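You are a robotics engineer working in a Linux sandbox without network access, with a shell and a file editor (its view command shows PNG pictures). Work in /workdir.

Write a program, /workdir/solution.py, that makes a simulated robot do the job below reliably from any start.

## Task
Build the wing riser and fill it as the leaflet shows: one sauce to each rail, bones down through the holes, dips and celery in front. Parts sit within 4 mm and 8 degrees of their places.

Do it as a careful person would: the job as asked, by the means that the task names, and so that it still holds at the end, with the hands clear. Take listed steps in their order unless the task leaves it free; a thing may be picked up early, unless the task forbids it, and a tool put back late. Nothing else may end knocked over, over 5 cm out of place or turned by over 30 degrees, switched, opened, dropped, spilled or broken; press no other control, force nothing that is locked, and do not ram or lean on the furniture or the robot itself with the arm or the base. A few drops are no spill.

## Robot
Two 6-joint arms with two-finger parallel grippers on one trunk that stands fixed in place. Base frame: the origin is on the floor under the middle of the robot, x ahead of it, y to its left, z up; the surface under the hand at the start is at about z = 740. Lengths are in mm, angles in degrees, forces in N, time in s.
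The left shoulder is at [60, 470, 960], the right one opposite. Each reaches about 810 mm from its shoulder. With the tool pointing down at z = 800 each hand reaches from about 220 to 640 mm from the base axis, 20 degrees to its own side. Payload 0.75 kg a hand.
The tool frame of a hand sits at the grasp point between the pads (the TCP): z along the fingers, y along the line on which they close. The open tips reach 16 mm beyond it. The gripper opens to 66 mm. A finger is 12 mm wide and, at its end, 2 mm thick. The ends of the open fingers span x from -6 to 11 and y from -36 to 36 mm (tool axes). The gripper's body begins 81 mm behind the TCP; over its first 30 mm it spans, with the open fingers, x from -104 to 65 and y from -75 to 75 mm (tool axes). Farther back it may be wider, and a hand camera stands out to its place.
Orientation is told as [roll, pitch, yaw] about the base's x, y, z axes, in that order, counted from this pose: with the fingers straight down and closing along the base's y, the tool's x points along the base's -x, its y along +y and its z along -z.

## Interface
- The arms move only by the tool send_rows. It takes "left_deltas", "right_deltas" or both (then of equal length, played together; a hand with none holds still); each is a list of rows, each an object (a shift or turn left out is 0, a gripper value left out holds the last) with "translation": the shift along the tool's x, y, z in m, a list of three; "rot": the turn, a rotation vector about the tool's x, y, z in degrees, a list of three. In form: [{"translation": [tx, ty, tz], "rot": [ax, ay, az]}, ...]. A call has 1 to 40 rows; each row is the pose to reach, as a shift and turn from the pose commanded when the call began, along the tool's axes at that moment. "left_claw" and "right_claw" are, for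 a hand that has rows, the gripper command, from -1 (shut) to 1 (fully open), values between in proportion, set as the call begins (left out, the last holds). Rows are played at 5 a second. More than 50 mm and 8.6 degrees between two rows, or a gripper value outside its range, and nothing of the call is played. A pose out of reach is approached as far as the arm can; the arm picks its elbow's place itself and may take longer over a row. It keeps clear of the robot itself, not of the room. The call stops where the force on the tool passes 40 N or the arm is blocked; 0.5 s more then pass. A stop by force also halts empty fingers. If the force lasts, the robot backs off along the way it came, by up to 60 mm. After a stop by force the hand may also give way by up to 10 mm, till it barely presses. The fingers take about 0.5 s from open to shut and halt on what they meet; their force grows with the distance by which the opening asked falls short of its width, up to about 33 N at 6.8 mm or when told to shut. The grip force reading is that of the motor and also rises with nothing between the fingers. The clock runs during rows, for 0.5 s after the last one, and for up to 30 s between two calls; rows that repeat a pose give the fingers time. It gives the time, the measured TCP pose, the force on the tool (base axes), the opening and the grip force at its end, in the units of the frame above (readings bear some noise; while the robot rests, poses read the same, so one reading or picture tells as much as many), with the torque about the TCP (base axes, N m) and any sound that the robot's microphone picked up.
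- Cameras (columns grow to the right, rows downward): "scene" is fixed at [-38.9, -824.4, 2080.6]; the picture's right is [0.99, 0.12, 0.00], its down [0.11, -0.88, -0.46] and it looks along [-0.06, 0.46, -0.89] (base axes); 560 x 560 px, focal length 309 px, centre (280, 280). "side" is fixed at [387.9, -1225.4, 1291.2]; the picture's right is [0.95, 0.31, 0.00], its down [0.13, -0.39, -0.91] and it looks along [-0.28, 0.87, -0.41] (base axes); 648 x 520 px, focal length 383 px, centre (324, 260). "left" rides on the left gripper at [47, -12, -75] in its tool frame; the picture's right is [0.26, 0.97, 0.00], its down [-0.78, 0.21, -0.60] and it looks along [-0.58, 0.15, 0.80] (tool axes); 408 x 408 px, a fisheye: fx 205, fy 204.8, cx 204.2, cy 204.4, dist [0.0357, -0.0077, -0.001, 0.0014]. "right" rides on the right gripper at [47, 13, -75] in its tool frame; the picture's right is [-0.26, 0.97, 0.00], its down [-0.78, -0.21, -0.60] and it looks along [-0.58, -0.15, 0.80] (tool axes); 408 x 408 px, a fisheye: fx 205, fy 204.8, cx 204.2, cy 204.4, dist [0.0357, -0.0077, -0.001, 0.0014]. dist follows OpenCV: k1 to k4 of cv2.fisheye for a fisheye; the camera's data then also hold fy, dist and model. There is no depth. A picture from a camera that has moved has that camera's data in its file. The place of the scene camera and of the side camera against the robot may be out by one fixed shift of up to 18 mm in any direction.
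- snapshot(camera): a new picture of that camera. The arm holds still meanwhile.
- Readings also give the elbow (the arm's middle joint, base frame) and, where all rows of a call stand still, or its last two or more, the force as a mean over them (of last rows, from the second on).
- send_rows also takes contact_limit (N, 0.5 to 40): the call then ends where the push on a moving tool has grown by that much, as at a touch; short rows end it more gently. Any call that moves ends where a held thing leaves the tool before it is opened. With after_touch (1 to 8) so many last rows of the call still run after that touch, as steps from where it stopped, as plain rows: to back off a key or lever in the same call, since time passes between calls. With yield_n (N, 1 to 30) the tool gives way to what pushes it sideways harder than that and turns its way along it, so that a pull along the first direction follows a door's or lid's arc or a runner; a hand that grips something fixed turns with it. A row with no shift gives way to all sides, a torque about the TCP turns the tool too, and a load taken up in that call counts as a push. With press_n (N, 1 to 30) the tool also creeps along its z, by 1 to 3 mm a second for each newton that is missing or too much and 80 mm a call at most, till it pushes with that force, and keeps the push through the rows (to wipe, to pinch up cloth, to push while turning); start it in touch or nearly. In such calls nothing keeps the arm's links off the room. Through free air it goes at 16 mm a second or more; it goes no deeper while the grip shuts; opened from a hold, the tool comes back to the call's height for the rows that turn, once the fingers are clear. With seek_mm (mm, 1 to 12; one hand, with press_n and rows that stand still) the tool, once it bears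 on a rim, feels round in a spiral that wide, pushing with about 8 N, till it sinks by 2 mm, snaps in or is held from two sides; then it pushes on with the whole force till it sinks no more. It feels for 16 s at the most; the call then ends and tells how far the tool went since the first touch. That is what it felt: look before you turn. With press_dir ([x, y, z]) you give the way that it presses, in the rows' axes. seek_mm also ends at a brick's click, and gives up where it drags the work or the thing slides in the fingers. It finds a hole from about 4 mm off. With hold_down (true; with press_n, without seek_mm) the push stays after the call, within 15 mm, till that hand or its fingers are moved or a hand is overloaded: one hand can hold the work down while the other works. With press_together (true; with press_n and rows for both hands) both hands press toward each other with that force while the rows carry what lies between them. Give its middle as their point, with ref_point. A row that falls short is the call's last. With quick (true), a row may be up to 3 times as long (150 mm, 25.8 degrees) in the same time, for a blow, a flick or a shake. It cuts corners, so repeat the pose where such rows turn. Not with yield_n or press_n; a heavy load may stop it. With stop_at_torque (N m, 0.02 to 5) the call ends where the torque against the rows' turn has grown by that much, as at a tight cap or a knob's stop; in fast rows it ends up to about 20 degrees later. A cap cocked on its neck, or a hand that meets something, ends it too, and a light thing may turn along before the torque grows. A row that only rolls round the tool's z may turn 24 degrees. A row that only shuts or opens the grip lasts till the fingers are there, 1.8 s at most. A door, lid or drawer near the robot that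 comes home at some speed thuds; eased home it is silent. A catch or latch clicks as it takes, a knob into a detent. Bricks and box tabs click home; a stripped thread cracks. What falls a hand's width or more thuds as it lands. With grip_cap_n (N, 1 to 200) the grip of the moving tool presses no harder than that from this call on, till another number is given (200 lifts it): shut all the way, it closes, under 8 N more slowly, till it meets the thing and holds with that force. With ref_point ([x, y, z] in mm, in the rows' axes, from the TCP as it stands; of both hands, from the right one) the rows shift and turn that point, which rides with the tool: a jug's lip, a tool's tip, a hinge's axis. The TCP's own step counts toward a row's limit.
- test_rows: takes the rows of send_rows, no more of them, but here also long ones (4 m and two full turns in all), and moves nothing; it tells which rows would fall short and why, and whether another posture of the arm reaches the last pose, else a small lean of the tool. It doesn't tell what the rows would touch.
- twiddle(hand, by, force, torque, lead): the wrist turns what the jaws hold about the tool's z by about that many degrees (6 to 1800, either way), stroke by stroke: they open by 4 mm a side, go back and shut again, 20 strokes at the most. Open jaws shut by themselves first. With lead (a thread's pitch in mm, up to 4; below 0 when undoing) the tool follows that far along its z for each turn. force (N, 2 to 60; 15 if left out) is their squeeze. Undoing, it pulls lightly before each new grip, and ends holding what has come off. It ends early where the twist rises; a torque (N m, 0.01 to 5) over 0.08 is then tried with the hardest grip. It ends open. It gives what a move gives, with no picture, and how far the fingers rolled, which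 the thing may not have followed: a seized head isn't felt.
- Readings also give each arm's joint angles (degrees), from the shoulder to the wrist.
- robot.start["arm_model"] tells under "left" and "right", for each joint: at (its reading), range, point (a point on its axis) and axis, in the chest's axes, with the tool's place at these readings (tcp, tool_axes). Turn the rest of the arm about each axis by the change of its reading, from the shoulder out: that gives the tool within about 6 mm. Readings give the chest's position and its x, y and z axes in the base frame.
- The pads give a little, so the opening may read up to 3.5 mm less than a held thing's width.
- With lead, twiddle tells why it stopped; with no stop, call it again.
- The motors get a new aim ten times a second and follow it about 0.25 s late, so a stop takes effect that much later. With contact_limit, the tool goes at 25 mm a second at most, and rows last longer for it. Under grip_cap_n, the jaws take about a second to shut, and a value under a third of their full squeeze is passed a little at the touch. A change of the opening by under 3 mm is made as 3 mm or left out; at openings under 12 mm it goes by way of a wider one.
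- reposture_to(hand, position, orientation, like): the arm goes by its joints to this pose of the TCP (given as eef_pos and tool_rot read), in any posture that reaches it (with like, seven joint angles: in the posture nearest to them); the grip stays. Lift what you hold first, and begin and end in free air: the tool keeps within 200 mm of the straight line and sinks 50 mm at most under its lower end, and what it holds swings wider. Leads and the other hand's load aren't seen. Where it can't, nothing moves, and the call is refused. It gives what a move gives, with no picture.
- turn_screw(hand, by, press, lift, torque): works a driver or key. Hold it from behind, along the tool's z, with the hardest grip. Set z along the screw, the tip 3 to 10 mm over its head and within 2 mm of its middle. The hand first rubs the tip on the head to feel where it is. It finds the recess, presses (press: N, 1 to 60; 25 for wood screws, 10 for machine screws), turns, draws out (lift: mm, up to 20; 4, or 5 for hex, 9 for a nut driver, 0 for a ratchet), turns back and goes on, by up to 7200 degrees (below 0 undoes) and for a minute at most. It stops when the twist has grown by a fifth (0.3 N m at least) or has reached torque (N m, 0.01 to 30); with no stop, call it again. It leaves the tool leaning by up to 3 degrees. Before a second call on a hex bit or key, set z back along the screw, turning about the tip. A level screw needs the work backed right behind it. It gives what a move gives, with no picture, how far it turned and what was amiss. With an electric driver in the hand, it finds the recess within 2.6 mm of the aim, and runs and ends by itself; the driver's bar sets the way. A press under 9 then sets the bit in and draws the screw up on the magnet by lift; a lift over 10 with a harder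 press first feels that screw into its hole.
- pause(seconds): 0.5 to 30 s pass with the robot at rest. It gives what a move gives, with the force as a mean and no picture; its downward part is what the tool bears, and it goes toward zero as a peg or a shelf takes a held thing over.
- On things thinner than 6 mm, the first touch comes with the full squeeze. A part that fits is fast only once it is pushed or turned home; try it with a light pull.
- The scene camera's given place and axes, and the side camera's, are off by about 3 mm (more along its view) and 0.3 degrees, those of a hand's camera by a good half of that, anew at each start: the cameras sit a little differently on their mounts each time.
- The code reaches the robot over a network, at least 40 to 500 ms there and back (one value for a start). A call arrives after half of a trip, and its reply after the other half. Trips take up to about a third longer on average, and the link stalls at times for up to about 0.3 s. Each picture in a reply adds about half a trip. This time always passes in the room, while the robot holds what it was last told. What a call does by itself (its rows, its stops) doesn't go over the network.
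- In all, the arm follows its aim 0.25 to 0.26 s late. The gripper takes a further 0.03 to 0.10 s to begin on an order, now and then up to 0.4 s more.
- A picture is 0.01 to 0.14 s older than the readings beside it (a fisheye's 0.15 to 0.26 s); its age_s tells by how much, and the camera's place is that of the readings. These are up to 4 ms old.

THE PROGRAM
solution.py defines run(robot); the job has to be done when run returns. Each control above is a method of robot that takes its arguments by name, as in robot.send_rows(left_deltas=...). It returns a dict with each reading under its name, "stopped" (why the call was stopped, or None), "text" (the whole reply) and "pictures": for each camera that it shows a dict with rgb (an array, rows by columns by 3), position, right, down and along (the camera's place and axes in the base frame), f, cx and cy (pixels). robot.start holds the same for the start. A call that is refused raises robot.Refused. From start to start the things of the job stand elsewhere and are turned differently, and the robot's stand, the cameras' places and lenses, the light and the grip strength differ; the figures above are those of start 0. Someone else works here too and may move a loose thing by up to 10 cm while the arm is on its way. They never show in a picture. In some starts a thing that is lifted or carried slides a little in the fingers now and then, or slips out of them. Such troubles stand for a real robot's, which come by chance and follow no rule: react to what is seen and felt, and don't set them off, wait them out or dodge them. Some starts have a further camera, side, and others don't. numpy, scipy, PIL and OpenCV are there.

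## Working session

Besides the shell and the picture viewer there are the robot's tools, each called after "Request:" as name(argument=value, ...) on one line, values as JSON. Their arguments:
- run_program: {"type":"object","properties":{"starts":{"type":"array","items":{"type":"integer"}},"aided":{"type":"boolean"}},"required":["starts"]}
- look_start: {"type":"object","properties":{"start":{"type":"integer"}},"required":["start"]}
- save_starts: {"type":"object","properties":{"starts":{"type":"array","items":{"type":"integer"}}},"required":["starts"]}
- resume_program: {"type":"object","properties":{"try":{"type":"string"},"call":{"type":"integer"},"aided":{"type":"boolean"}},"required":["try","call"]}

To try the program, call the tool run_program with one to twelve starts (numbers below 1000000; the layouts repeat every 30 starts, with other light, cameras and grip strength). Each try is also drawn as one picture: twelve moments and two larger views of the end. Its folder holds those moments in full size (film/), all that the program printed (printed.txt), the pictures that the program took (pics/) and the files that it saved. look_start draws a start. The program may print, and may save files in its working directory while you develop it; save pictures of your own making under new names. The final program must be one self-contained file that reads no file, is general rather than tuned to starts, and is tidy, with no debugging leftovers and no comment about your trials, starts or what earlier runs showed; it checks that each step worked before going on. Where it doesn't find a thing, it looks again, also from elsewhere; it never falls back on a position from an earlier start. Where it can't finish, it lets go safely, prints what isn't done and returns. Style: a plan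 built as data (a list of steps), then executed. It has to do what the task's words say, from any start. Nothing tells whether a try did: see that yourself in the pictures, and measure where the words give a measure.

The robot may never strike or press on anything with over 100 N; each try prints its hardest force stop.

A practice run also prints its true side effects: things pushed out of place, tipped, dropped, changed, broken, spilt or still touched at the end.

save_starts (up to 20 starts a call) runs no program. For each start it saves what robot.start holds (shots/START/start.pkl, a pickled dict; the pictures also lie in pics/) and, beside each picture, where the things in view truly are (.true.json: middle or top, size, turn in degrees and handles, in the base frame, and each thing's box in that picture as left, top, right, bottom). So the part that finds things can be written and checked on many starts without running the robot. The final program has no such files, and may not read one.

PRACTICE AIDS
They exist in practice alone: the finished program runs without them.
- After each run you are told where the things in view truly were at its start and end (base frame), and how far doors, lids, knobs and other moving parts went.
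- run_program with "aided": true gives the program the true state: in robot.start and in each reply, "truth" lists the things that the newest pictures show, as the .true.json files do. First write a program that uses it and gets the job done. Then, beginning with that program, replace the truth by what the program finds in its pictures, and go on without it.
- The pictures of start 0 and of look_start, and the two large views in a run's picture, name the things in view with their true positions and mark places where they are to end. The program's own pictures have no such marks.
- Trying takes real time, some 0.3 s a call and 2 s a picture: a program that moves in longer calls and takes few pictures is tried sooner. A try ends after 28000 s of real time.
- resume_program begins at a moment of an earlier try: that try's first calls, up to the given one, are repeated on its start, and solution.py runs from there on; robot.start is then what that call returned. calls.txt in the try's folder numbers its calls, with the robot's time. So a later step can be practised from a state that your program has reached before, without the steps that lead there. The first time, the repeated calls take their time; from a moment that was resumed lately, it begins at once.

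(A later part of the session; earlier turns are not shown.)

```bash
cd /workdir && dev/mk.sh dbg.py && cat dev/dbg.py && cat src/k_job.py
```

```text
import pickle,time,sys
np.set_printoptions(precision=1,suppress=True,linewidth=170)
class Proxy:
    def __init__(s,r): s.r=r; s.calls=0; s.truth={}; s.Refused=r.Refused; s.start=r.start; s.pics=0
    def __getattr__(s,n):
        f=getattr(s.r,n)
        def g(**k):
            s.calls+=1; out=f(**k)
            if 'truth' in out: s.truth=out['truth']
            if n=='snapshot': s.pics+=1
            if out.get('stopped'): log('  STOP',s.calls,out['stopped'])
            odd=[l for l in out.get('text','').split('\n') if l and 'joints allow' not in l and 'stops so far' not in l and not l.startswith(('time','left_','right_','chest','every row','picture','camera')) and n!='snapshot']
            if odd and not out.get('stopped'): log('  TEXT',s.calls,n,' | '.join(odd)[:200])
            return out
        return g
DUMP=[]
_observe=World.observe
def observe(self,hand,picture,thing,*a,**k):
    before=inverse(self.camera(hand))@self.where(thing)
    m,ok=_observe(self,hand,picture,thing,*a,**k)
    d=DUMP[picture.idx]; d['res'].append((0,str(thing),ok,m.seen,m.edges,m.inside,m.misfit,m.twist,before))
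    record(self,hand,d)
    return m,ok
_picture=Rig.picture
def picture(self,hand):
    p=_picture(self,hand); W=self.world
    DUMP.append(dict(hand=hand,jpg=cv2.imencode('.png',p.rgb)[1],width=W.widths[hand],mount=W.mount(hand),res=[],call=ROBOT.calls,grey=self.greys[hand],lens=(p.focal,p.centre,p.dist),joints=dict(W.joints),truth=ROBOT.truth))
    p.idx=len(DUMP)-1; record(W,hand,DUMP[-1]); return p
Rig.picture=picture
def record(self,hand,d):
    d['things']=[(t.kind,t.colour,inverse(self.camera(hand))@self.where(t)) for t in self.things]; d['camera']=self.camera(hand)
    d['other']=(self.widths[OTHER[hand]],inverse(self.camera(hand))@self.tool(OTHER[hand]))
World.observe=observe
GREYS={}
def dump():
    for d in DUMP: d['id']=None
    pickle.dump(DUMP,open('dump.pkl','wb')); pickle.dump(STATES,open('states.pkl','wb'))
COL={'lemon':'yellow','barbecue':'brown','buffalo':'red'}
def tlist(t): return t['things'] if isinstance(t,dict) else t
def vs_truth(W,thing):
    T=[t for t in tlist(ROBOT.truth) if {'lollipop':'lolli'}.get(thing.kind,thing.kind) in t['name']]
    if not T: return ''
    P=W.where(thing); c=apply(P,{'side':(0,0,58.5),'rail':(0,0,5),'pan':(0,0,8),'lollipop':(0,0,-22.8),'board':(0,0,-8)}.get(thing.kind,(0,0,0)))
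    t=min(T,key=lambda t:np.linalg.norm(t['centre']-c))
    return 'est-true %s tilt %.1f/%s yaw %.1f/%s'%(c-t['centre'],angle(P[:3,2],Z),t['tilt'],bearing(P[:3,0])-90,t['yaw'])
LOGF=None
def log(*a):
    global LOGF
    LOGF=LOGF or open('log.txt','w',buffering=1); print(*a,file=LOGF)
STATES=[]
def snap(job,tag):
    W=job.world; ix=lambda n:(W.things.index(n) if n in W.things else None) if isinstance(n,Thing) else n
    STATES.append(dict(tag=tag,call=ROBOT.calls,mounts=W.mounts,joints=dict(W.joints),errors={h:e.copy() for h,e in W.errors.items()},cov=W.covariance.astype(np.float64).copy(),widths=dict(W.widths),back=job.back,states=[t.states for t in W.things],extra=[(t.views,t.grip and tuple(t.grip),t.origin) for t in W.things],greys=job.greys,missing=[(t.kind,t.colour,t.states,t.hunches,t.origin) for t in job.missing],fixtures=[at for _,at in job.fixtures],misses=[t.misses for t in W.things],found=[t.found for t in W.things],
      things=[(t.kind,t.colour,ix(t.parent),t.local.copy(),tuple(t.step) if t.step else None) for t in W.things],todo=[tuple(s) for s in getattr(job,'todo',[])],command=dict(job.command),way=dict(job.way),bias={h:b.copy() for h,b in job.bias.items()}))
def at(job): return 'c%d p%d t%.0f'%(ROBOT.calls,len(DUMP),job.reply['time'])
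def wrap_method(cls,name,before=None,after=None):
    f=getattr(cls,name)
    def g(self,*a,**k):
        if before: before(self,*a,**k)
        r=f(self,*a,**k)
        if after: after(self,r,*a,**k)
        return r
    setattr(cls,name,g)
LAST={}
def lean(W,thing,grip): return angle((W.where(thing)@grip.pose)[:3,2],-Z)
wrap_method(Job,'best_way',after=lambda s,r,*a,**k:LAST.update(cost=r.cost))
wrap_method(Job,'carry_out',lambda s,step:(snap(s,'step'),log('#%d %s cpu%.0f STEP %d %s %s'%(len(STATES)-1,at(s),time.process_time(),20-len(s.todo),step.kind,step.colour))))
wrap_method(Job,'pick_up',lambda s,h,t,g:log('  %s pick %s cost %.1f lean %.0f at %s w%.1f'%(at(s),h[0],LAST['cost'],lean(s.world,t,g),g.pose[:3,3],g.width)))
wrap_method(Job,'hand_over',lambda s,h,t,g,m:(snap(s,'over'),log('  #%d %s over cost %.1f at %s'%(len(STATES)-1,at(s),LAST['cost'],g.pose[:3,3]))))
wrap_method(Job,'take',after=lambda s,r,h,t,g:log('    %s took w%.1f f%.1f local %s'%(at(s),s.world.widths[h],s.reply[h+'_finger_force'],twist_of(t.local@g.pose))))
def put(s,h,t,p,turn):
    snap(s,'put'); LAST.update(seat=lambda:p.seat()@turn,hand=h,thing=t); log('  #%d %s put %s cost %.1f tilt %.0f'%(len(STATES)-1,at(s),h[0],LAST['cost'],angle(turn[:3,2],Z)))
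def state(s,tag):
    W=s.world; t=LAST['thing']; h=LAST['hand']; seat=LAST['seat'](); d=twist_of(inverse(seat)@W.where(t))
    log('    %s %s off %s rot %s w%.1f F%s'%(at(s),tag,W.where(t)[:3,3]-seat[:3,3],d[:3],W.widths[h],np.round(s.reply[h+'_ft_force'])))
wrap_method(Job,'put_down',put,lambda s,*a:(state(s,'free'),LAST.pop('thing')))
wrap_method(Job,'run_in',after=lambda s,*a:LAST.update(tag='over'))
wrap_method(Job,'feel_down',after=lambda s,*a:LAST.update(tag='FELT'))
wrap_method(Job,'follow',after=lambda s,r,h,g,pace=0,free=1:pace==4 and LAST.update(tag='FELT'))
wrap_method(Job,'run_on',after=lambda s,*a:LAST.update(tag='DOWN'))
wrap_method(Job,'check_hold',after=lambda s,r,h,*b,watcher=None,**k:(r.count(s.world.held(h))<1+bool(watcher) and log('    %s hold seen %d of %d'%(at(s),r.count(s.world.held(h)),1+bool(watcher))),LAST.get('tag') and 'thing' in LAST and state(s,LAST.pop('tag')+' w'*bool(watcher))))
wrap_method(Job,'pinch',after=lambda s,r,h,t,g:(log('  %s pinched at %s off %s w%.1f F%s'%(at(s),t[:3,3],(s.world.tool(h)-t)[:3,3],s.world.widths[h],s.reply[h+'_ft_force'])),s.picture(h)))
wrap_method(Job,'find_trays',after=lambda s,r:log('  trays',{k:twist_of(p).round(1)[2:5].tolist() for k,p in s.trays.items()}))
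wrap_method(Job,'recover',lambda s,t:(snap(s,'trouble'),log('  #%d %s TROUBLE %s'%(len(STATES)-1,at(s),t)),TROUBLES.append('%d:%s'%(20-len(s.todo),str(t)[:70]))))
wrap_method(Job,'search',lambda s,v,a:(snap(s,'search'),LAST.update(cpu=time.process_time(),n=len(s.world.things))),after=lambda s,r,v,a:log('  #%d %s searched %.0fs %s missing %s'%(len(STATES)-1,at(s),time.process_time()-LAST['cpu'],[(str(t),twist_of(t.local).round().tolist()) for t in s.world.things[LAST['n']:]] if a and len(s.world.things)-LAST['n']<3 else '',[str(t) for t in s.missing] if len(s.missing)<6 else len(s.missing))))
wrap_method(Job,'inspect',after=lambda s,r:log('  %s inspected'%at(s),[str(t) for t in r],'; '.join('%s v%d %.1f %.1f %.0f'%(t.kind[:3],t.views,*miss(t,s.world.where(t),s.seat(t.step))) for t in s.world.things if t.step)))
wrap_method(Job,'let_go',lambda s,h,g:log('    %s let go at w%.1f %s F%s'%(at(s),s.world.widths[h],s.world.tool(h)[:3,3],s.reply[h+'_ft_force'])))
wrap_method(Job,'catch_up',after=lambda s,r,h,p,t:r and log('    %s caught up %s'%(at(s),t)))
_compare=World.compare
def compare(self,hand,picture,thing,extra=0.0):
    r=_compare(self,hand,picture,thing,extra)
    if sys._getframe(1).f_code.co_name=='inspect': DUMP[picture.idx].setdefault('votes',[]).append((str(thing),*r[0][2:]))
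    return r
World.compare=compare
wrap_method(Job,'__init__',after=lambda s,*a:LAST.update(job=s))
TROUBLES=[]
_run=run
def run(robot):
    global ROBOT
    import traceback
    ROBOT=Proxy(robot)
    try: _run(ROBOT)
    except Exception as e: log(traceback.format_exc()); print('CRASH',repr(e))
    job=LAST['job']; print(at(job),'cpu%.0f'%time.process_time(),TROUBLES[:8]); snap(job,'end'); dump()
# ---------------------------------------------------------------- the job

Step = namedtuple("Step", "kind colour place")
Way = namedtuple("Way", "cost thing hand grip turn taking meeting_pose")
# A rail that lies beyond FAR_AHEAD can't be brought to a top step that is farther than LONG_REACH from both shoulders.
FAR_AHEAD, LONG_REACH = 660, 705
# Meat can't be taken beyond this level distance from a shoulder; its tray is then pulled nearer by PULL.
MEAT_REACH, PULL = 703, 42
# The counter is flat for at least this far in front of the tray with the riser's parts.
FLAT_AHEAD = 12


class Missing(Trouble):
    """A part that a step needs has not been found."""


def build_plan(board, last_rail_x=0.0):
    """The leaflet's steps, with each part's place on the board; of like places, the one hardest to reach comes first."""
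    def reach(place):
        return min(np.linalg.norm(apply(board, place) - shoulder(hand)) for hand in SIDE)

    rails = [np.array([RISER_X + (k - 1) * STEP_RUN, 0, top - GROOVE_DEPTH]) for k, top in enumerate(STEP_TOPS)]
    plan = [("pan", None, (RISER_X, 0, 0))]
    plan += [("side", None, (RISER_X, y, -GROOVE_DEPTH)) for y in (-GROOVE_Y, GROOVE_Y)]
    top_first = last_rail_x > FAR_AHEAD and reach(rails[2]) > LONG_REACH
    plan += [("rail", None, rails[k]) for k in ((0, 2, 1) if top_first else (0, 1, 2))]
    for colour, rail in zip(("yellow", "brown", "red"), rails[::-1]):
        holes = [rail + (0, k * HOLE_PITCH, RAIL_THICKNESS + MEAT_SEAT) for k in (0, 1, -1)]
        plan += [("lollipop", colour, place) for place in sorted(holes, key=reach, reverse=True)]
    plan += [("cup", colour, (FRONT_X, k * POCKET_PITCH, -POCKET_DEPTH)) for k, colour in ((1, "pale"), (0, "red"), (-1, "green"))]
    plan += [("celery", None, (FRONT_X, y, -POCKET_DEPTH)) for y in (CELERY_Y, -CELERY_Y)]
    return [Step(kind, colour, pose(place)) for kind, colour, place in plan]


class Job(Finder):
    """Chooses a part, a hand and a grip for each step, and carries it out."""

    def __init__(self, robot):
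        super().__init__(robot)
        self.todo, self.pulled = build_plan(pose()), False

    def placed(self, kind):
        return [thing for thing in self.world.things if thing.kind == kind and thing.step]

    def carriers(self, step):
        if step.kind == "rail":
            return self.placed("side")
        if step.kind == "lollipop":
            return [rail for rail in self.placed("rail") if abs(rail.step.place[0, 3] - step.place[0, 3]) < 1]
        return [self.board]

    def seat(self, step):
        """Where a step's part belongs, going by where the parts that carry it have been seen."""
        place = step.place
        if step.kind == "rail":
            right, left = [apply(side.local @ inverse(side.step.place), place[:3, 3] + Y * side.step.place[1, 3])
                           for side in sorted(self.carriers(step), key=lambda side: side.step.place[1, 3])]
            place = frame(Z, left - right, (left + right) / 2)
        if step.kind == "lollipop":
            rail = self.carriers(step)[0]
            holes = apply(rail.local, [(0, k * HOLE_PITCH, RAIL_THICKNESS + MEAT_SEAT) for k in (-1, 0, 1)])
            place = pose(min(holes, key=lambda hole: np.linalg.norm(hole - place[:3, 3])))
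        return self.world.where(self.board) @ place

    def in_place(self, thing, step, slack=1.0):
        """Whether a part sits in a step's place; meat may lean in its hole."""
        limits = (6.5, 3.5, 25) if thing.kind == "lollipop" else (4, 3.5, 7)
        return thing.parent not in SIDE and np.all(np.abs(miss(thing, self.world.where(thing), self.seat(step))) < slack * np.array(limits))

    # ------------------------------------------------------------ choosing

    def candidates(self, step):
        """The parts worth planning for: one begun with, the nearest rail, the piece of meat that suits the place's distance."""
        world = self.world
        free = [t for t in world.things if (t.kind, t.colour) == step[:2] and not t.step]
        if not free:
            raise Missing(f"no {step.kind} is found")
        begun = [thing for thing in free if thing.origin is not None or self.in_place(thing, step)]
        if begun:
            return [max(begun, key=lambda thing: (thing.parent in SIDE, self.in_place(thing, step)))]
        if step.kind == "rail":
            return [min(free, key=lambda thing: world.where(thing)[0, 3])]
        if step.kind == "lollipop":
            def far(where):
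                return np.linalg.norm(where[:3, 3] - shoulder("right"))
            rank = sum(far(self.seat(other)) < far(self.seat(step)) - 1 for other in self.todo if other[:2] == step[:2])
            return [sorted(free, key=lambda thing: far(world.where(thing)))[min(rank, len(free) - 1)]]
        return free

    def best_way(self, thing, seat, where=None, changes=1):
        """How a part gets to a seat from where it is, or from another pose, changing hands so many times at most."""
        world, kind, scene = self.world, KINDS[thing.kind], self.scene_about(thing)
        changes *= thing.kind != "cup"
        held = thing.parent if thing.parent in SIDE and where is None else None
        sources = [Hold(thing)] if held else [
            Site(world, hand, thing, world.where(thing) if where is None else where, lift_of(thing), scene) for hand in SIDE]

        def target(hand, as_held=False):
            return Site(world, hand, thing, shifted(seat, Z * kind.drop), kind.entry - kind.drop + 8, scene, kind.tilts, as_held)

        targets, ways = {hand: target(hand, hand == held) for hand in SIDE}, []
        for source in sources:
            cost, g = choose_grip(source, targets[source.hand])
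            ways.append(Way(cost, thing, source.hand, source.grip(g), targets[source.hand].turn(g), None, None))
        for source in sources if changes and min(way.cost for way in ways) > 2 else ():
            cost, g, taking, meeting_pose = choose_handover(world, thing, source, targets[OTHER[source.hand]], scene)
            ways.append(Way(cost + 2, thing, source.hand, source.grip(g), None, taking, meeting_pose))
        for source in sources if changes > 1 and np.isinf(min(way.cost for way in ways)) else ():
            cost, g, taking, meeting_pose = choose_handover(world, thing, source, Midair(OTHER[source.hand], thing), scene)
            ways.append(Way(cost + choose_grip(target(source.hand))[0], thing, source.hand, source.grip(g), None, taking, meeting_pose))
        return min(ways, key=lambda way: way.cost)

    def stations(self, thing):
        """Free places to set a part down on its way: where it or its like came from, or at the board's front."""
        def on_board(place):
            return Place(lambda: self.world.where(self.board) @ place, [self.board])

        if thing.parent in SIDE:
            yield Place(thing.origin.copy, [])
        for step in self.todo if thing.kind == "cup" else ():
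            if step.kind == "cup" and step.colour != thing.colour:
                yield on_board(step.place)
            if step.kind == "celery":
                yield from (on_board(shifted(step.place, (x, 0, POCKET_DEPTH))) for x in (0, -15, 15))
        for other in self.placed("cup" if thing.kind == "celery" else thing.kind):
            for yaw in (0, 45, 90, 135) if thing.kind == "celery" else (0,):
                if other.origin is not None:
                    yield Place((other.origin @ pose(turn=Z * yaw)).copy, [])

    def station(self, thing, seat):
        """The best place from which a part that can't go straight to its seat can be taken anew, if there is one."""
        best, least = None, np.inf
        for place in self.stations(thing):
            cost = self.best_way(thing, place.seat(), changes=0).cost
            if cost < least:
                cost += self.best_way(thing, seat, place.seat()).cost
            if cost < least:
                best, least = place, cost
            if least < (1 if thing.kind == "cup" else 4):
                break
        return best

    # ------------------------------------------------------------ doing

    def bring(self, thing, place):
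        """Carry a part to a place, planning anew from how it sits in the fingers."""
        for _ in range(6):
            way = self.best_way(thing, place.seat(), changes=2)
            if np.isinf(way.cost):
                break
            if thing.parent not in SIDE:
                self.pick_up(way.hand, thing, way.grip)
            elif way.taking:
                self.hand_over(way.hand, thing, way.taking, way.meeting_pose)
            else:
                return self.put_down(way.hand, thing, place, way.turn)
        thing.hemmed_in = True
        raise Doubtful(f"no hand can bring the {thing} to its place", thing)

    def carry_out(self, step):
        place, things = Place(functools.partial(self.seat, step), self.carriers(step)), self.candidates(step)
        thing = things[0]
        if not self.in_place(thing, step):
            cost, thing = min((self.best_way(thing, place.seat()) for thing in things), key=lambda way: way.cost)[:2]
            station = self.station(thing, place.seat()) if np.isinf(cost) else None
            if station:
                self.bring(thing, station)
            self.bring(thing, place)
            if not self.in_place(thing, step):
                raise Doubtful(f"the {thing} doesn't sit in its place", thing)
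        self.world.attach(thing, self.board)
        thing.step = step

    def recover(self, trouble):
        """Bring the hands clear, see what they still hold, and find what has gone."""
        world, lost = self.world, trouble.thing if isinstance(trouble, Doubtful) else None
        seats = [self.seat(step) for step in self.todo[:1]]
        for hand in sorted(SIDE, key=lambda hand: bool(world.held(hand))):
            thing = world.held(hand)
            if thing and not world.grasps(hand):
                self.forget(thing, *seats)
                self.withdraw(hand, shifted(world.tool(hand), Z * 40))
            self.come_clear(hand)
        if lost and (lost is self.board or lost.step):
            self.find_board_again()
        elif lost in world.things and lost.parent not in SIDE:
            self.forget(lost, *seats)
        if isinstance(trouble, Missing):
            self.find_parts(self.free_hands(world.where(self.board)[:3, 3]), astray=True)
        elif self.missing and self.missing[-1].hunches:
            self.find_again(self.missing[-1])
        for hand in SIDE:
            if world.held(hand):
                self.rest(OTHER[hand])
                watching = self.go_and_see(OTHER[hand], world.tool(hand)[:3, 3], 190, lambda ways: 3 * (ways @ world.tool(hand)[:3, 1]) ** 2)
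                self.check_hold(hand, watcher=OTHER[hand] if watching else None)
                self.rest(OTHER[hand])

    def insist(self, action, *arguments):
        """Try an action, and after each trouble recover and try again."""
        trouble = None
        for _ in range(8):
            try:
                if trouble:
                    self.recover(trouble)
                return action(*arguments)
            except Trouble as error:
                if isinstance(error, Missing) and isinstance(trouble, Missing):
                    raise
                trouble = error
        raise trouble

    def inspect(self):
        """Look at the finished riser from both sides; gives the parts that the pictures don't show in their places.

        The sides are hidden by now, and the rails speak for them.
        """
        world, spot = self.world, apply(self.world.where(self.board), [0, 0, 40])
        parts = [thing for thing in world.things if thing.step and thing.kind != "side"]
        votes = dict.fromkeys([self.board, *parts], 0)
        for hand in SIDE:
            for picture in filter(None, (self.survey(hand, spot, swing, 240) for swing in (-50, 30))):
                self.look(hand, self.board, picture=picture)
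                for thing in votes:
                    fit = world.compare(hand, picture, thing, shaken_by(thing, 1))[0]
                    votes[thing] += (fit.seen > 15) * (1 if fit.edges > 0.45 and fit.inside > 0.5 else -1)
                if votes[self.board] < 0 and sum(votes.values()) < 0:
                    raise Lost(self.board)
            self.rest(hand)
        return [thing for thing in parts if votes[thing] < 0 or not self.in_place(thing, thing.step, slack=2)]

    def plan_pull(self, hand):
        """A grip on the food tray's side rim, its pose, and a shift toward the hand's shoulder that keeps the tray on the flat."""
        trays = {kind: at @ FIXTURES[kind][0][1] for kind, at in self.trays.items()}
        tray, half = trays["lollipop"], FIXTURES["lollipop"][0][0].high
        fronts = {kind: apply(at, [(x, y, 0) for x, y in rectangle(*half[:2])])[:, 0].min() for kind, at in trays.items()}
        forward_by = np.clip(fronts["lollipop"] - fronts["rail"] + FLAT_AHEAD, 0, 0.6 * PULL)
        shift = -np.array([forward_by, SIDE[hand] * np.sqrt(PULL ** 2 - forward_by ** 2), 0])
        way = shift @ tray[:3, :3]
        spot = way / abs(way[1]) * (half[1] - 2.5) + 9 * Z
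        scene = Scene([(thing.shape, self.world.where(thing)) for thing in self.world.things])
        options = [grip for off in range(-35, 36, 7) for grip in grips(spot + X * off, Y, 4, 9, (-20, 0, 20), (off / 30) ** 2, 13.5 * Z)]
        grip = min(options, key=lambda grip: grip.cost + np.nan_to_num(strain(self.world, hand, tray @ grip.pose), nan=np.inf)
                   + max(12 - scene.clearance(apply(tray @ grip.pose, hand_points(grip.opening))), 0) ** 2 / 10)
        return grip, tray @ grip.pose, shift

    def reach_for_food(self):
        """If some meat lies too far off, pull its tray a little nearer, and find the food anew."""
        world = self.world
        food = [thing for thing in world.things if thing.kind in FOOD]
        far, hand = min((max((np.hypot(*(world.where(thing)[:3, 3] - shoulder(hand))[:2]) for thing in food), default=0), hand)
                        for hand in SIDE)
        if far < MEAT_REACH or self.pulled or len(self.trays) < 2:
            return
        grip, tool, shift = self.plan_pull(hand)
        self.pinch(hand, tool, grip)
        self.pulled = True
        for thing in food:
            self.forget(thing, shifted(world.where(thing), shift))
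        start = world.tool(hand)
        self.glide(hand, shifted(start, shift), pace=3, free=False)
        self.trays["lollipop"] = shifted(self.trays["lollipop"], (world.tool(hand) - start)[:3, 3] * [1, 1, 0])
        self.let_go(hand, grip)
        self.find_parts([hand])

    def take_stock(self):
        """Find the board, the parts and their trays, and lay the plan out for them."""
        world = self.world
        for hand in SIDE:
            self.rest(hand)
        self.find_board()
        self.find_parts(SIDE)
        self.find_trays()
        self.note_fixtures()
        self.reach_for_food()
        self.note_fixtures()
        self.back = max(apply(world.where(thing), thing.shape.cloud)[:, 0].max() for thing in world.things) + 45
        rails = [world.where(thing)[0, 3] for thing in world.things if thing.kind == "rail"]
        self.todo = build_plan(world.where(self.board), max(rails, default=0))

    def work(self):
        """Carry out the plan; food that the last look doesn't find in its place is looked for and put there once more."""
        self.insist(self.take_stock)
        for last_round in (False, True):
            while self.todo:
                self.insist(self.carry_out, self.todo[0])
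                self.todo.pop(0)
            amiss = self.insist(self.inspect)
            self.todo = [thing.step for thing in amiss]
            if last_round or not amiss or any(thing.kind not in FOOD for thing in amiss):
                return
            for thing in amiss:
                self.forget(thing, self.seat(thing.step))
            self.insist(self.find_again, amiss[0])

    def set_free(self, hand):
        """Put back what the hand holds, or else lower it till it is nearly down, and take the hand away."""
        world, thing = self.world, self.world.held(hand)
        if thing:
            try:
                self.bring(thing, Place(thing.origin.copy, []))
            except Trouble:
                if thing.parent == hand:
                    room = self.scene(hand).clearance(apply(world.where(thing), thing.shape.cloud), 300)
                    self.glide(hand, shifted(world.tool(hand), -Z * room), pace=8, free=False)
                    self.let_go(hand, thing.grip)
                    world.attach(thing, None)
        self.come_clear(hand)
        self.rest(hand)


def run(robot):
    job = Job(robot)
    try:
        job.work()
    except Trouble as trouble:
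        print(f"Stopped: {trouble}.")
    for hand in SIDE:
        try:
            job.set_free(hand)
        except Trouble as trouble:
            print(f"The {hand} hand stays where it is: {trouble}.")
    left = [" ".join(filter(None, (step.colour, step.kind))) for step in job.todo]
    print("Not done: " + ", ".join(left) + "." if left else "The wing riser is built and filled.")
```

```bash
cd /workdir && cat src/h_cell.py src/i_worker.py
```

```text
# ---------------------------------------------------------------- moving and looking

SHOVED = (1, 1, 4, 6, 6, 1)
END_FOR_END = pose(turn=Z * 180)


def merit(fit, handicap=0.0):
    return fit.seen * (fit.edges - 0.3 - handicap) * fit.inside / (1 + (fit.misfit > MISFIT))


def denies(fit):
    return fit.seen > 25 and fit.edges < 0.4 and fit.inside < 0.5


class Cell(Rig):
    """Moves the hands clear of everything, and looks at things."""

    def __init__(self, robot):
        super().__init__(robot)
        self.back, self.floor, self.fixtures = 660.0, TABLE, []

    def scene(self, hand):
        bodies = self.world.bodies(hand, [self.world.held(hand)]) + self.fixtures + [(PLATFORM_SHAPE, pose())]
        return Scene(bodies, self.back, self.floor)

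    def scene_about(self, thing):
        """All but the hands and this part.

        While the part lies as it was found, the trays keep their place against it, and where it seems sunk in its
        support, that gives way.  For a part that no grip has suited, only its support counts, not the trays' rims.
        """
        where = self.world.where(thing)
        drift = np.zeros(3) if thing.found is None else (where - thing.found)[:3, 3]
        trays = [(shape, shifted(at, drift * (np.linalg.norm(drift) < 9))) for shape, at in self.fixtures]
        lowest = apply(where, thing.shape.cloud)[:, 2].min()
        under = [at[2, 3] + TRAY - TABLE for shape, at in trays
                 if shape.radius > 100 and np.all(np.abs(apply(inverse(at), where[:3, 3])[:2]) < shape.high[:2])]
        sunk = max(max(under, default=TABLE) - lowest, 0)
        bodies = [(other.shape, self.world.where(other)) for other in self.world.things if other is not thing]
        if thing.hemmed_in:
            return Scene(bodies, self.back, max(under, default=TABLE) - sunk - 1)
        return Scene(bodies + [(shape, shifted(at, -Z * sunk)) for shape, at in trays], self.back, TABLE - sunk)

    def readings_for(self, hand, tool):
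        q = self.world.readings_for(hand, tool)
        if np.isnan(q).any():
            raise Trouble(f"the {hand} hand can't reach {np.round(tool[:3, 3])}")
        return q

    def try_travel(self, hand, goal, tries=12):
        """Go to a tool pose or to joint readings, if there is a clear route that the robot can take."""
        goal = self.readings_for(hand, goal) if goal.ndim == 2 else goal
        for route in itertools.islice(clear_routes(self.world, hand, goal, self.scene(hand)), tries):
            if self.can_follow(hand, route):
                self.follow(hand, route, pace=28 if self.world.held(hand) else 42)
                return True
        return False

    def travel(self, hand, goal):
        """Go there; an empty hand that is in the way makes room."""
        other = OTHER[hand]
        if not (self.try_travel(hand, goal)
                or not self.world.held(other) and self.try_travel(other, REST) and self.try_travel(hand, goal)):
            raise Trouble(f"no clear way for the {hand} hand")

    def rest(self, hand):
        if np.abs(self.world.joints[hand] - REST).max() > 6:
            self.travel(hand, REST)

    def come_clear(self, hand):
        """Leave whatever the hand is near: upward with its load, or else backward with wider fingers."""
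        world, tool, load = self.world, self.world.tool(hand), self.world.held(hand)
        points = apply(world.where(load), load.shape.cloud) if load else apply(tool, hand_points(world.widths[hand]))
        if self.scene(hand).clearance(points, 15) < 15:
            if not load:
                self.set_fingers(hand, min(world.widths[hand] + 10, OPEN))
            self.withdraw(hand, shifted(tool, Z * (KINDS[load.kind].entry + 10)) if load else backed(tool))

    def withdraw(self, hand, tool):
        """Go straight to a pose away from the work; where the arm can't, go as far straight up, or raise it by its shoulder."""
        world, now = self.world, self.world.tool(hand)
        distance = np.linalg.norm((tool - now)[:3, 3])
        for goal in (tool, shifted(now, Z * distance)):
            q = world.readings_for(hand, goal)
            if np.isfinite(q).all() and self.can_follow(hand, [q - self.lag(hand, q, np.sign(q - world.joints[hand]))]):
                return self.glide(hand, goal, free=False)
        self.follow(hand, [world.joints[hand] - [0, distance / 10, 0, 0, 0, 0]], pace=12, free=False)

    def glide(self, hand, *tools, pace=16.0, free=True):
        """Go in straight lines through these tool poses."""
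        line = [self.world.tool(hand)]
        for tool in tools:
            start, count = line[-1], int(np.linalg.norm(tool[:3, 3] - line[-1][:3, 3]) / 16) + 1
            line += [blend(start, tool, (k + 1) / count) for k in range(count)]
        self.follow(hand, [self.readings_for(hand, tool) for tool in line[1:]], pace, free)

    def settle(self, hand, tool, within, tries=4, up_and_down=2.0):
        """Correct the hand till it is near enough to the pose."""
        for _ in range(tries):
            now = self.world.tool(hand)
            off = now[:3, 3] - tool[:3, 3]
            if np.hypot(*off[:2]) < within and abs(off[2]) < up_and_down and np.abs(twist_of(inverse(tool) @ now)[:3]).max() < 0.4 + within / 2:
                return
            self.glide(hand, tool, pace=24)

    def look(self, hand, *wanted, picture=None):
        """Match what is near the camera to a picture; gives those of the wanted things that fit."""
        world, picture = self.world, picture or self.picture(hand)
        back = inverse(world.camera(hand))
        ranges = {thing: apply(back @ world.where(thing), thing.shape.middle) for thing in world.things}
        near = [thing for thing, at in ranges.items() if thing not in wanted and at[2] > 0 and not (thing.step and thing.kind == "pan")
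                and np.linalg.norm(at) < 200 + 1.5 * thing.shape.radius]
        near.sort(key=lambda thing: np.linalg.norm(ranges[thing]) / thing.shape.radius)
        seen = []
        for thing in near[:1] + list(wanted) + near[1:6]:
            if thing.kind == "side" and thing.parent is None:
                self.check_ends(hand, picture, thing)
            fit, good = world.observe(hand, picture, thing)
            if good or (thing in wanted or fit.misfit > MISFIT) and self.catch_up(hand, picture, thing):
                seen.append(thing)
        return [thing for thing in wanted if thing in seen]

    def check_ends(self, hand, picture, side):
        """From afar a side looks much alike either way round; turn its pose if this picture clearly suits that better."""
        world = self.world
        same = world.compare(hand, picture, side, shaken_by(side, 3))[0]
        with world.trial():
            side.local = where = side.local @ END_FOR_END
            other = world.compare(hand, picture, side, shaken_by(side, 3))[0]
        if other.edges > 0.8 and merit(other) > 1.3 * merit(same) + 10:
            world.put(side, None, where @ small_pose(other.twist), shaken_by(side, 2))
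            raise Trouble("a side stands the other way round")

    def witness(self, pictures, thing, *beside):
        """Look with several cameras; the thing counts as seen only if none shows something else in its place."""
        seen = [other for eye, picture in pictures.items() for other in self.look(eye, *beside, thing, picture=picture)]
        if seen.count(thing) < len(pictures) and any(denies(self.world.compare(*view, thing)[0]) for view in pictures.items()):
            return [other for other in seen if other is not thing]
        return seen

    def catch_up(self, hand, picture, thing):
        """Follow a thing that has been shoved a little, by itself or with the board; tells whether that fits the picture."""
        world = self.world
        if thing.parent in SIDE:
            return False
        if thing.step:
            world.loosen(thing, shaken_by(thing, 0.6))
            if world.observe(hand, picture, thing)[1]:
                return True
        fit = world.compare(hand, picture, thing, level_spread(world.where(thing), SHOVED))[0]
        if fit.seen < (70 if thing.kind == "board" else 25) or fit.edges < 0.7 or fit.inside < 0.7 or fit.misfit > MISFIT:
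            return False
        moved = thing.parent if thing.step and thing.kind in ("side", "rail") and fit.seen > 70 else thing
        world.loosen(moved, level_spread(world.where(moved), SHOVED))
        return world.observe(hand, picture, thing)[1]

    def viewpoints(self, hand, points, distance, liking):
        """Tool poses from which the hand's camera sees the points, the best first; `liking` rates lines of sight."""
        world, target, to_tool = self.world, np.mean(points, 0), inverse(self.world.mount(hand))
        aim = inverse(frame(apply(to_tool, [12, 0, 120]), Y)) @ to_tool
        ways = np.array([-(heading(azimuth) * np.sin(slope * RAD) + Z * np.cos(slope * RAD))
                         for azimuth in range(0, 360, 20) for slope in (12, 28, 42, 55, 66)])
        eyes = np.array([frame(way, np.cross(Z, way), target - far * distance * way) for way in ways for far in (1, 1.3)])
        bodies = world.bodies(hand)
        shaded = np.array([hidden(points, eye[:3, 3], bodies).mean() for eye in eyes])
        poses = eyes[:, None] @ np.array([pose(turn=Z * roll) @ aim for roll in range(0, 360, 30)])
        costs = strain(world, hand, poses) + np.nan_to_num(np.abs(solve(hand, poses) - world.joints[hand]).max(-1)) / 150
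        costs += (4 * shaded - liking(eyes[:, :3, 2]) + np.arange(len(eyes)) % 2 * 0.7)[:, None]
        scene, outline = self.scene(hand), hand_points(world.widths[hand])
        for eye, roll in zip(*np.unravel_index(np.argsort(costs.ravel())[:400], costs.shape)):
            if np.isfinite(costs[eye, roll]) and scene.clearance(apply(poses[eye, roll], outline), 40) >= 40:
                costs[eye] = np.inf
                yield poses[eye, roll]

    def go_and_see(self, hand, points, distance, liking):
        """Bring the hand's camera to where it sees the points; tells whether there is such a place."""
        if self.world.widths[hand] < OPEN - 8:
            self.set_fingers(hand, OPEN)
        tools = itertools.islice(self.viewpoints(hand, np.atleast_2d(points), distance, liking), 12)
        return any(self.try_travel(hand, tool, tries=2) for tool in tools)


# ---------------------------------------------------------------- taking and putting down

# How far a part may move unseen: in the fingers (about and along the tool's axes), then the board when it is pushed.
GRIPPED = (0.7, 2.5, 0.7, 1.5, 0.4, 1.5)
CARRIED = (0.2, 1.0, 0.2, 0.5, 0.1, 0.5)
SLID = (2, 8, 2, 5, 0.5, 5)
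SLID_FLAT = (0.3, 8, 0.3, 5, 0.2, 5)
NUDGED = (0.02, 0.02, 0.25, 0.8, 0.8, 0.02)

# Where a part is to go: a function that gives its pose, and the things that carry it there.
Place = namedtuple("Place", "seat carriers")
Seating = namedtuple("Seating", "score edges local")


class Doubtful(Trouble):
    """A trouble after which a part has to be looked for anew."""

    def __init__(self, message, thing):
        super().__init__(message)
        self.thing = thing


class Lost(Doubtful):
    def __init__(self, thing):
        super().__init__(f"the {thing} is not where it was", thing)


def in_tool_axes(local, sigmas):
    change = adjoint(inverse(local))
    return change @ spread_of(*sigmas) @ change.T


def miss(thing, where, seat):
    """How far a part is from its seat: sideways, upward, and in degrees."""
    off = apply(where, thing.shape.heart) - apply(seat, thing.shape.heart)
    if KINDS[thing.kind].turns > 2:
        return np.hypot(*off[:2]), off[2], angle(where[:3, 2], seat[:3, 2])
    turns = [np.linalg.norm(rotvec((inverse(seat @ turn) @ where)[:3, :3])) for turn in symmetries(thing.kind)]
    return np.hypot(*off[:2]), off[2], min(turns)


class Worker(Cell):
    """Takes parts, passes them from hand to hand and puts them down, looking as it goes."""

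    def close_on(self, hand, thing, grip, squeeze):
        """Shut the fingers on a thing that lies somewhere or that the other hand holds."""
        def tool(by):
            return backed(self.world.where(thing) @ grip.pose, by)

        self.set_fingers(hand, grip.opening)
        self.travel(hand, tool(BACK_OFF))
        if not self.look(hand, thing):
            raise Lost(thing)
        self.settle(hand, tool(BACK_OFF), 3.5, up_and_down=5)
        self.glide(hand, tool(20))
        self.look(hand, thing)
        self.settle(hand, tool(20), (grip.opening - grip.width) / 3.5, up_and_down=4)
        self.glide(hand, tool(0))
        for _ in range(3):
            self.look(hand, thing)
            self.settle(hand, tool(0), 1.6, tries=3, up_and_down=1.8)
            if np.linalg.norm((self.world.tool(hand) - tool(0))[:3, 3]) < 3.5:
                break
        self.set_fingers(hand, 0, squeeze)
        if not is_held(grip, self.world.widths[hand]):
            thing.misses.append(grip.pose)
            self.world.loosen(thing, shaken_by(thing, 2))
            self.let_go(hand, grip)
            raise Trouble(f"the fingers miss the {thing}")

    def take(self, hand, thing, grip):
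        world = self.world
        self.close_on(hand, thing, grip, KINDS[thing.kind].squeeze)
        if thing.origin is None:
            thing.origin = world.where(thing)
        local = inverse(world.tool(hand)) @ world.where(thing)
        pads = local @ grip.pose
        local = shifted(turned(local, np.cross(pads[:3, 1], Y) / RAD, pads[:3, 3]), -Y * pads[1, 3])
        world.put(thing, hand, local, in_tool_axes(local, GRIPPED))
        thing.grip = grip

    def pinch(self, hand, tool, grip):
        """Shut the fingers on a tray's rim, with the tool at this pose."""
        self.set_fingers(hand, grip.opening)
        self.travel(hand, backed(tool))
        self.settle(hand, backed(tool, 20), 2.5, up_and_down=3)
        self.settle(hand, tool, 3, up_and_down=1.5)
        self.set_fingers(hand, 0, 20)
        if not is_held(grip, self.world.widths[hand]):
            self.let_go(hand, grip)
            raise Trouble("the fingers miss the tray's rim")

    def let_go(self, hand, grip):
        self.set_fingers(hand, grip.opening)
        self.withdraw(hand, backed(self.world.tool(hand)))

    def check_hold(self, hand, *beside, watcher=None, carried=True):
        """See how the part sits in the fingers, where it may have slid or swung, most likely if carried; gives what was seen."""
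        world, thing = self.world, self.world.held(hand)
        if not world.grasps(hand):
            raise Lost(thing)
        pictures = {eye: self.picture(eye) for eye in (hand, watcher) if eye}

        def rate(local, sigmas, handicap, eyes=tuple(pictures)):
            """How well the pictures agree on the part if it sits about so in the fingers."""
            with world.trial():
                thing.local = local
                world.loosen(thing, in_tool_axes(local, sigmas))
                for eye in eyes:
                    world.observe(eye, pictures[eye], thing, edges=0.3)
                fits = [world.compare(eye, picture, thing)[0] for eye, picture in pictures.items()]
                score = sum(merit(fit, handicap) for fit in fits)
                worst = min((fit.edges for fit in fits if fit.seen > 20), default=max(fit.edges for fit in fits))
                return Seating(score, worst, thing.local)

        before, slid = thing.local, SLID_FLAT if thing.kind == "side" and thing.grip.width < 12 else SLID
        handicap = 0.07 if carried and thing.kind not in ("cup", "celery") else 0.17
        with world.trial():
            for (eye, picture), other in itertools.product(pictures.items(), beside):
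                world.observe(eye, picture, other)
            options = [rate(before, CARRIED, 0)]
            options += [rate(before, slid, handicap, eyes) for eyes in itertools.permutations(pictures)]
            if thing.kind == "pan" and max(options, key=lambda option: option.score).edges < (0.85 if carried else 0.65):
                options += [rate(shifted(turned(before, Y * swing, 8 * Z), (x, 0, z)), np.divide(slid, 2), handicap, tuple(pictures)[::-1])
                            for swing, x, z in itertools.product((-10, 0, 10), (-7, 0, 7), (-7, 0, 7))]
            if max(option.edges for option in options) < 0.6:
                swung = [rate(turned(before, Y * swing, 8 * Z), slid, 0.2) for swing in range(-112, 113, 16)]
                options += [option for option in swung if option.edges > 0.65]
        best = max(options, key=lambda option: option.score)
        if best is not options[0]:
            thing.local = best.local
        world.loosen(thing, in_tool_axes(thing.local, CARRIED if best is options[0] else np.divide(slid, 3)))
        return self.witness(pictures, thing, *beside)

    def pick_up(self, hand, thing, grip):
        lift = lift_of(thing)
        self.rest(OTHER[hand])
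        self.take(hand, thing, grip)
        self.withdraw(hand, shifted(self.world.tool(hand), Z * lift))
        self.check_hold(hand)

    def hand_over(self, giver, thing, grip, meeting_pose):
        given = thing.grip
        self.travel(giver, meeting_pose @ inverse(thing.local))
        self.check_hold(giver)
        self.take(OTHER[giver], thing, grip)
        self.let_go(giver, given)
        self.check_hold(OTHER[giver], watcher=giver)
        self.rest(giver)

    def insert(self, hand, thing, place, turn, watcher):
        """Line the held part up over its seat and lower it, stage by stage; tells whether it is seen to be in."""
        world, kind = self.world, KINDS[thing.kind]

        def readings(height):
            return self.readings_for(hand, shifted(place.seat() @ turn, Z * height) @ inverse(thing.local))

        def stray(carried=False):
            """How far the part's feet are off sideways, how high the highest is, how far it leans, and what is seen."""
            seen = self.check_hold(hand, *place.carriers, watcher=watcher, carried=carried)
            where, seat = world.where(thing), place.seat() @ turn
            off = apply(where, kind.feet) - apply(seat, kind.feet)
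            return np.hypot(off[:, 0], off[:, 1]).max(), off[:, 2].max(), angle(where[:3, 2], seat[:3, 2]), seen

        sideways, height, tilt, seen = stray(carried=True)
        if place.carriers and not set(place.carriers) & set(seen):
            raise Lost(place.carriers[0])
        for k in range(8):
            if tilt > 18:
                raise Trouble(f"the {thing} has swung in the fingers")
            self.run_in(hand, readings(kind.entry + 3 * (k == 0)), readings(kind.entry) - readings(kind.entry + 10))
            if self.touches(hand):
                raise Trouble(f"the {thing} touches something over its place")
            sideways, height, tilt, seen = stray()
            level = -2.5 < height - kind.drop < 3.5 if kind.drop else height < kind.entry + 6
            if thing in seen and sideways < kind.play * (1 + k / 12) and level and tilt < 2:
                break
        if thing not in seen or sideways > 3.5:
            raise Trouble(f"the {thing} can't be lined up")
        if kind.drop:
            return level and sideways < 2.2

        def shake(hard):
            world.moved(hand, world.joints[hand], shaken=hard)
            world.loosen(self.board, spread_of(*NUDGED))
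            for other in world.things:
                if other.step:
                    world.loosen(other, shaken_by(other, 0.25 if kind.entry > 12 else 0.1))

        above = world.tool(hand)
        for aim in [*np.arange(kind.entry - 10, 3, -13), -2.5]:
            self.run_on(hand, [readings(aim)])
            shake(aim < 0)
            sideways, height, tilt, _ = stray()
            depth = max(kind.entry - 15 - aim, 0)
            highest = max(aim + (3.3 + depth / 6 if thing.kind in FOOD else 5.5), min(kind.entry / 3, 6))
            if sideways > 3.5 + depth / 10 or height > highest or tilt > 5 + depth / 7:
                break
        else:
            if thing.kind != "pan":
                return True
        if thing.kind == "pan" and sideways < 6 and tilt < 5:
            # A pan that has caught on a rib slides off it when it is drawn to the middle.
            for _ in range(3):
                if sideways < 1.6 and height < 2.6:
                    break
                self.follow(hand, [readings(-1)], pace=4, free=False)
                shake(True)
                sideways, height, tilt, _ = stray()
            if sideways < 2.8 and height < 3.3:
                return True
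        elif thing.kind not in FOOD and place.carriers and sideways < 5 and tilt < 5:
            self.feel_down(hand)
            for _ in range(2):
                shake(True)
                sideways, height, tilt, _ = stray()
            if sideways < 3.5 and height < 3:
                return True
        self.withdraw(hand, shifted(above, Z * 10))
        return False

    def put_down(self, hand, thing, place, turn):
        """Bring the held part over its seat, with the other hand's camera looking on, and let go once it is in."""
        world, kind, seat = self.world, KINDS[thing.kind], place.seat()
        self.travel(hand, shifted(seat @ turn, Z * (kind.entry + 14)) @ inverse(thing.local))
        own, low = unit(seat[:3, 3] - world.camera(hand)[:3, 3]), 3 * (kind.turns > 2)
        sights = (apply(seat, kind.feet)[:, None] + AROUND + Z * (kind.entry - 2)).reshape(-1, 3)
        watching = self.go_and_see(OTHER[hand], sights, 190, lambda ways: -3 * (ways @ own) ** 2 - low * ways[:, 2] ** 2)
        watcher = OTHER[hand] if watching else None
        if not any(self.insert(hand, thing, place, turn, watcher) for _ in range(4)):
            raise Trouble(f"the {thing} doesn't go into its place")
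        self.set_fingers(hand, thing.grip.opening)
        settled = place.seat() @ min(symmetries(thing.kind), key=lambda other: np.abs(other - turn)[:3, :3].sum())
        carrier = self.board if place.carriers else None
        world.put(thing, carrier, inverse(world.where(carrier)) @ settled, shaken_by(thing, 1.3))
        self.withdraw(hand, backed(world.tool(hand)))
        seen = self.witness({eye: self.picture(eye) for eye in (hand, watcher) if eye}, thing, *place.carriers)
        self.rest(OTHER[hand])
        if thing not in seen:
            raise Lost(thing)
```

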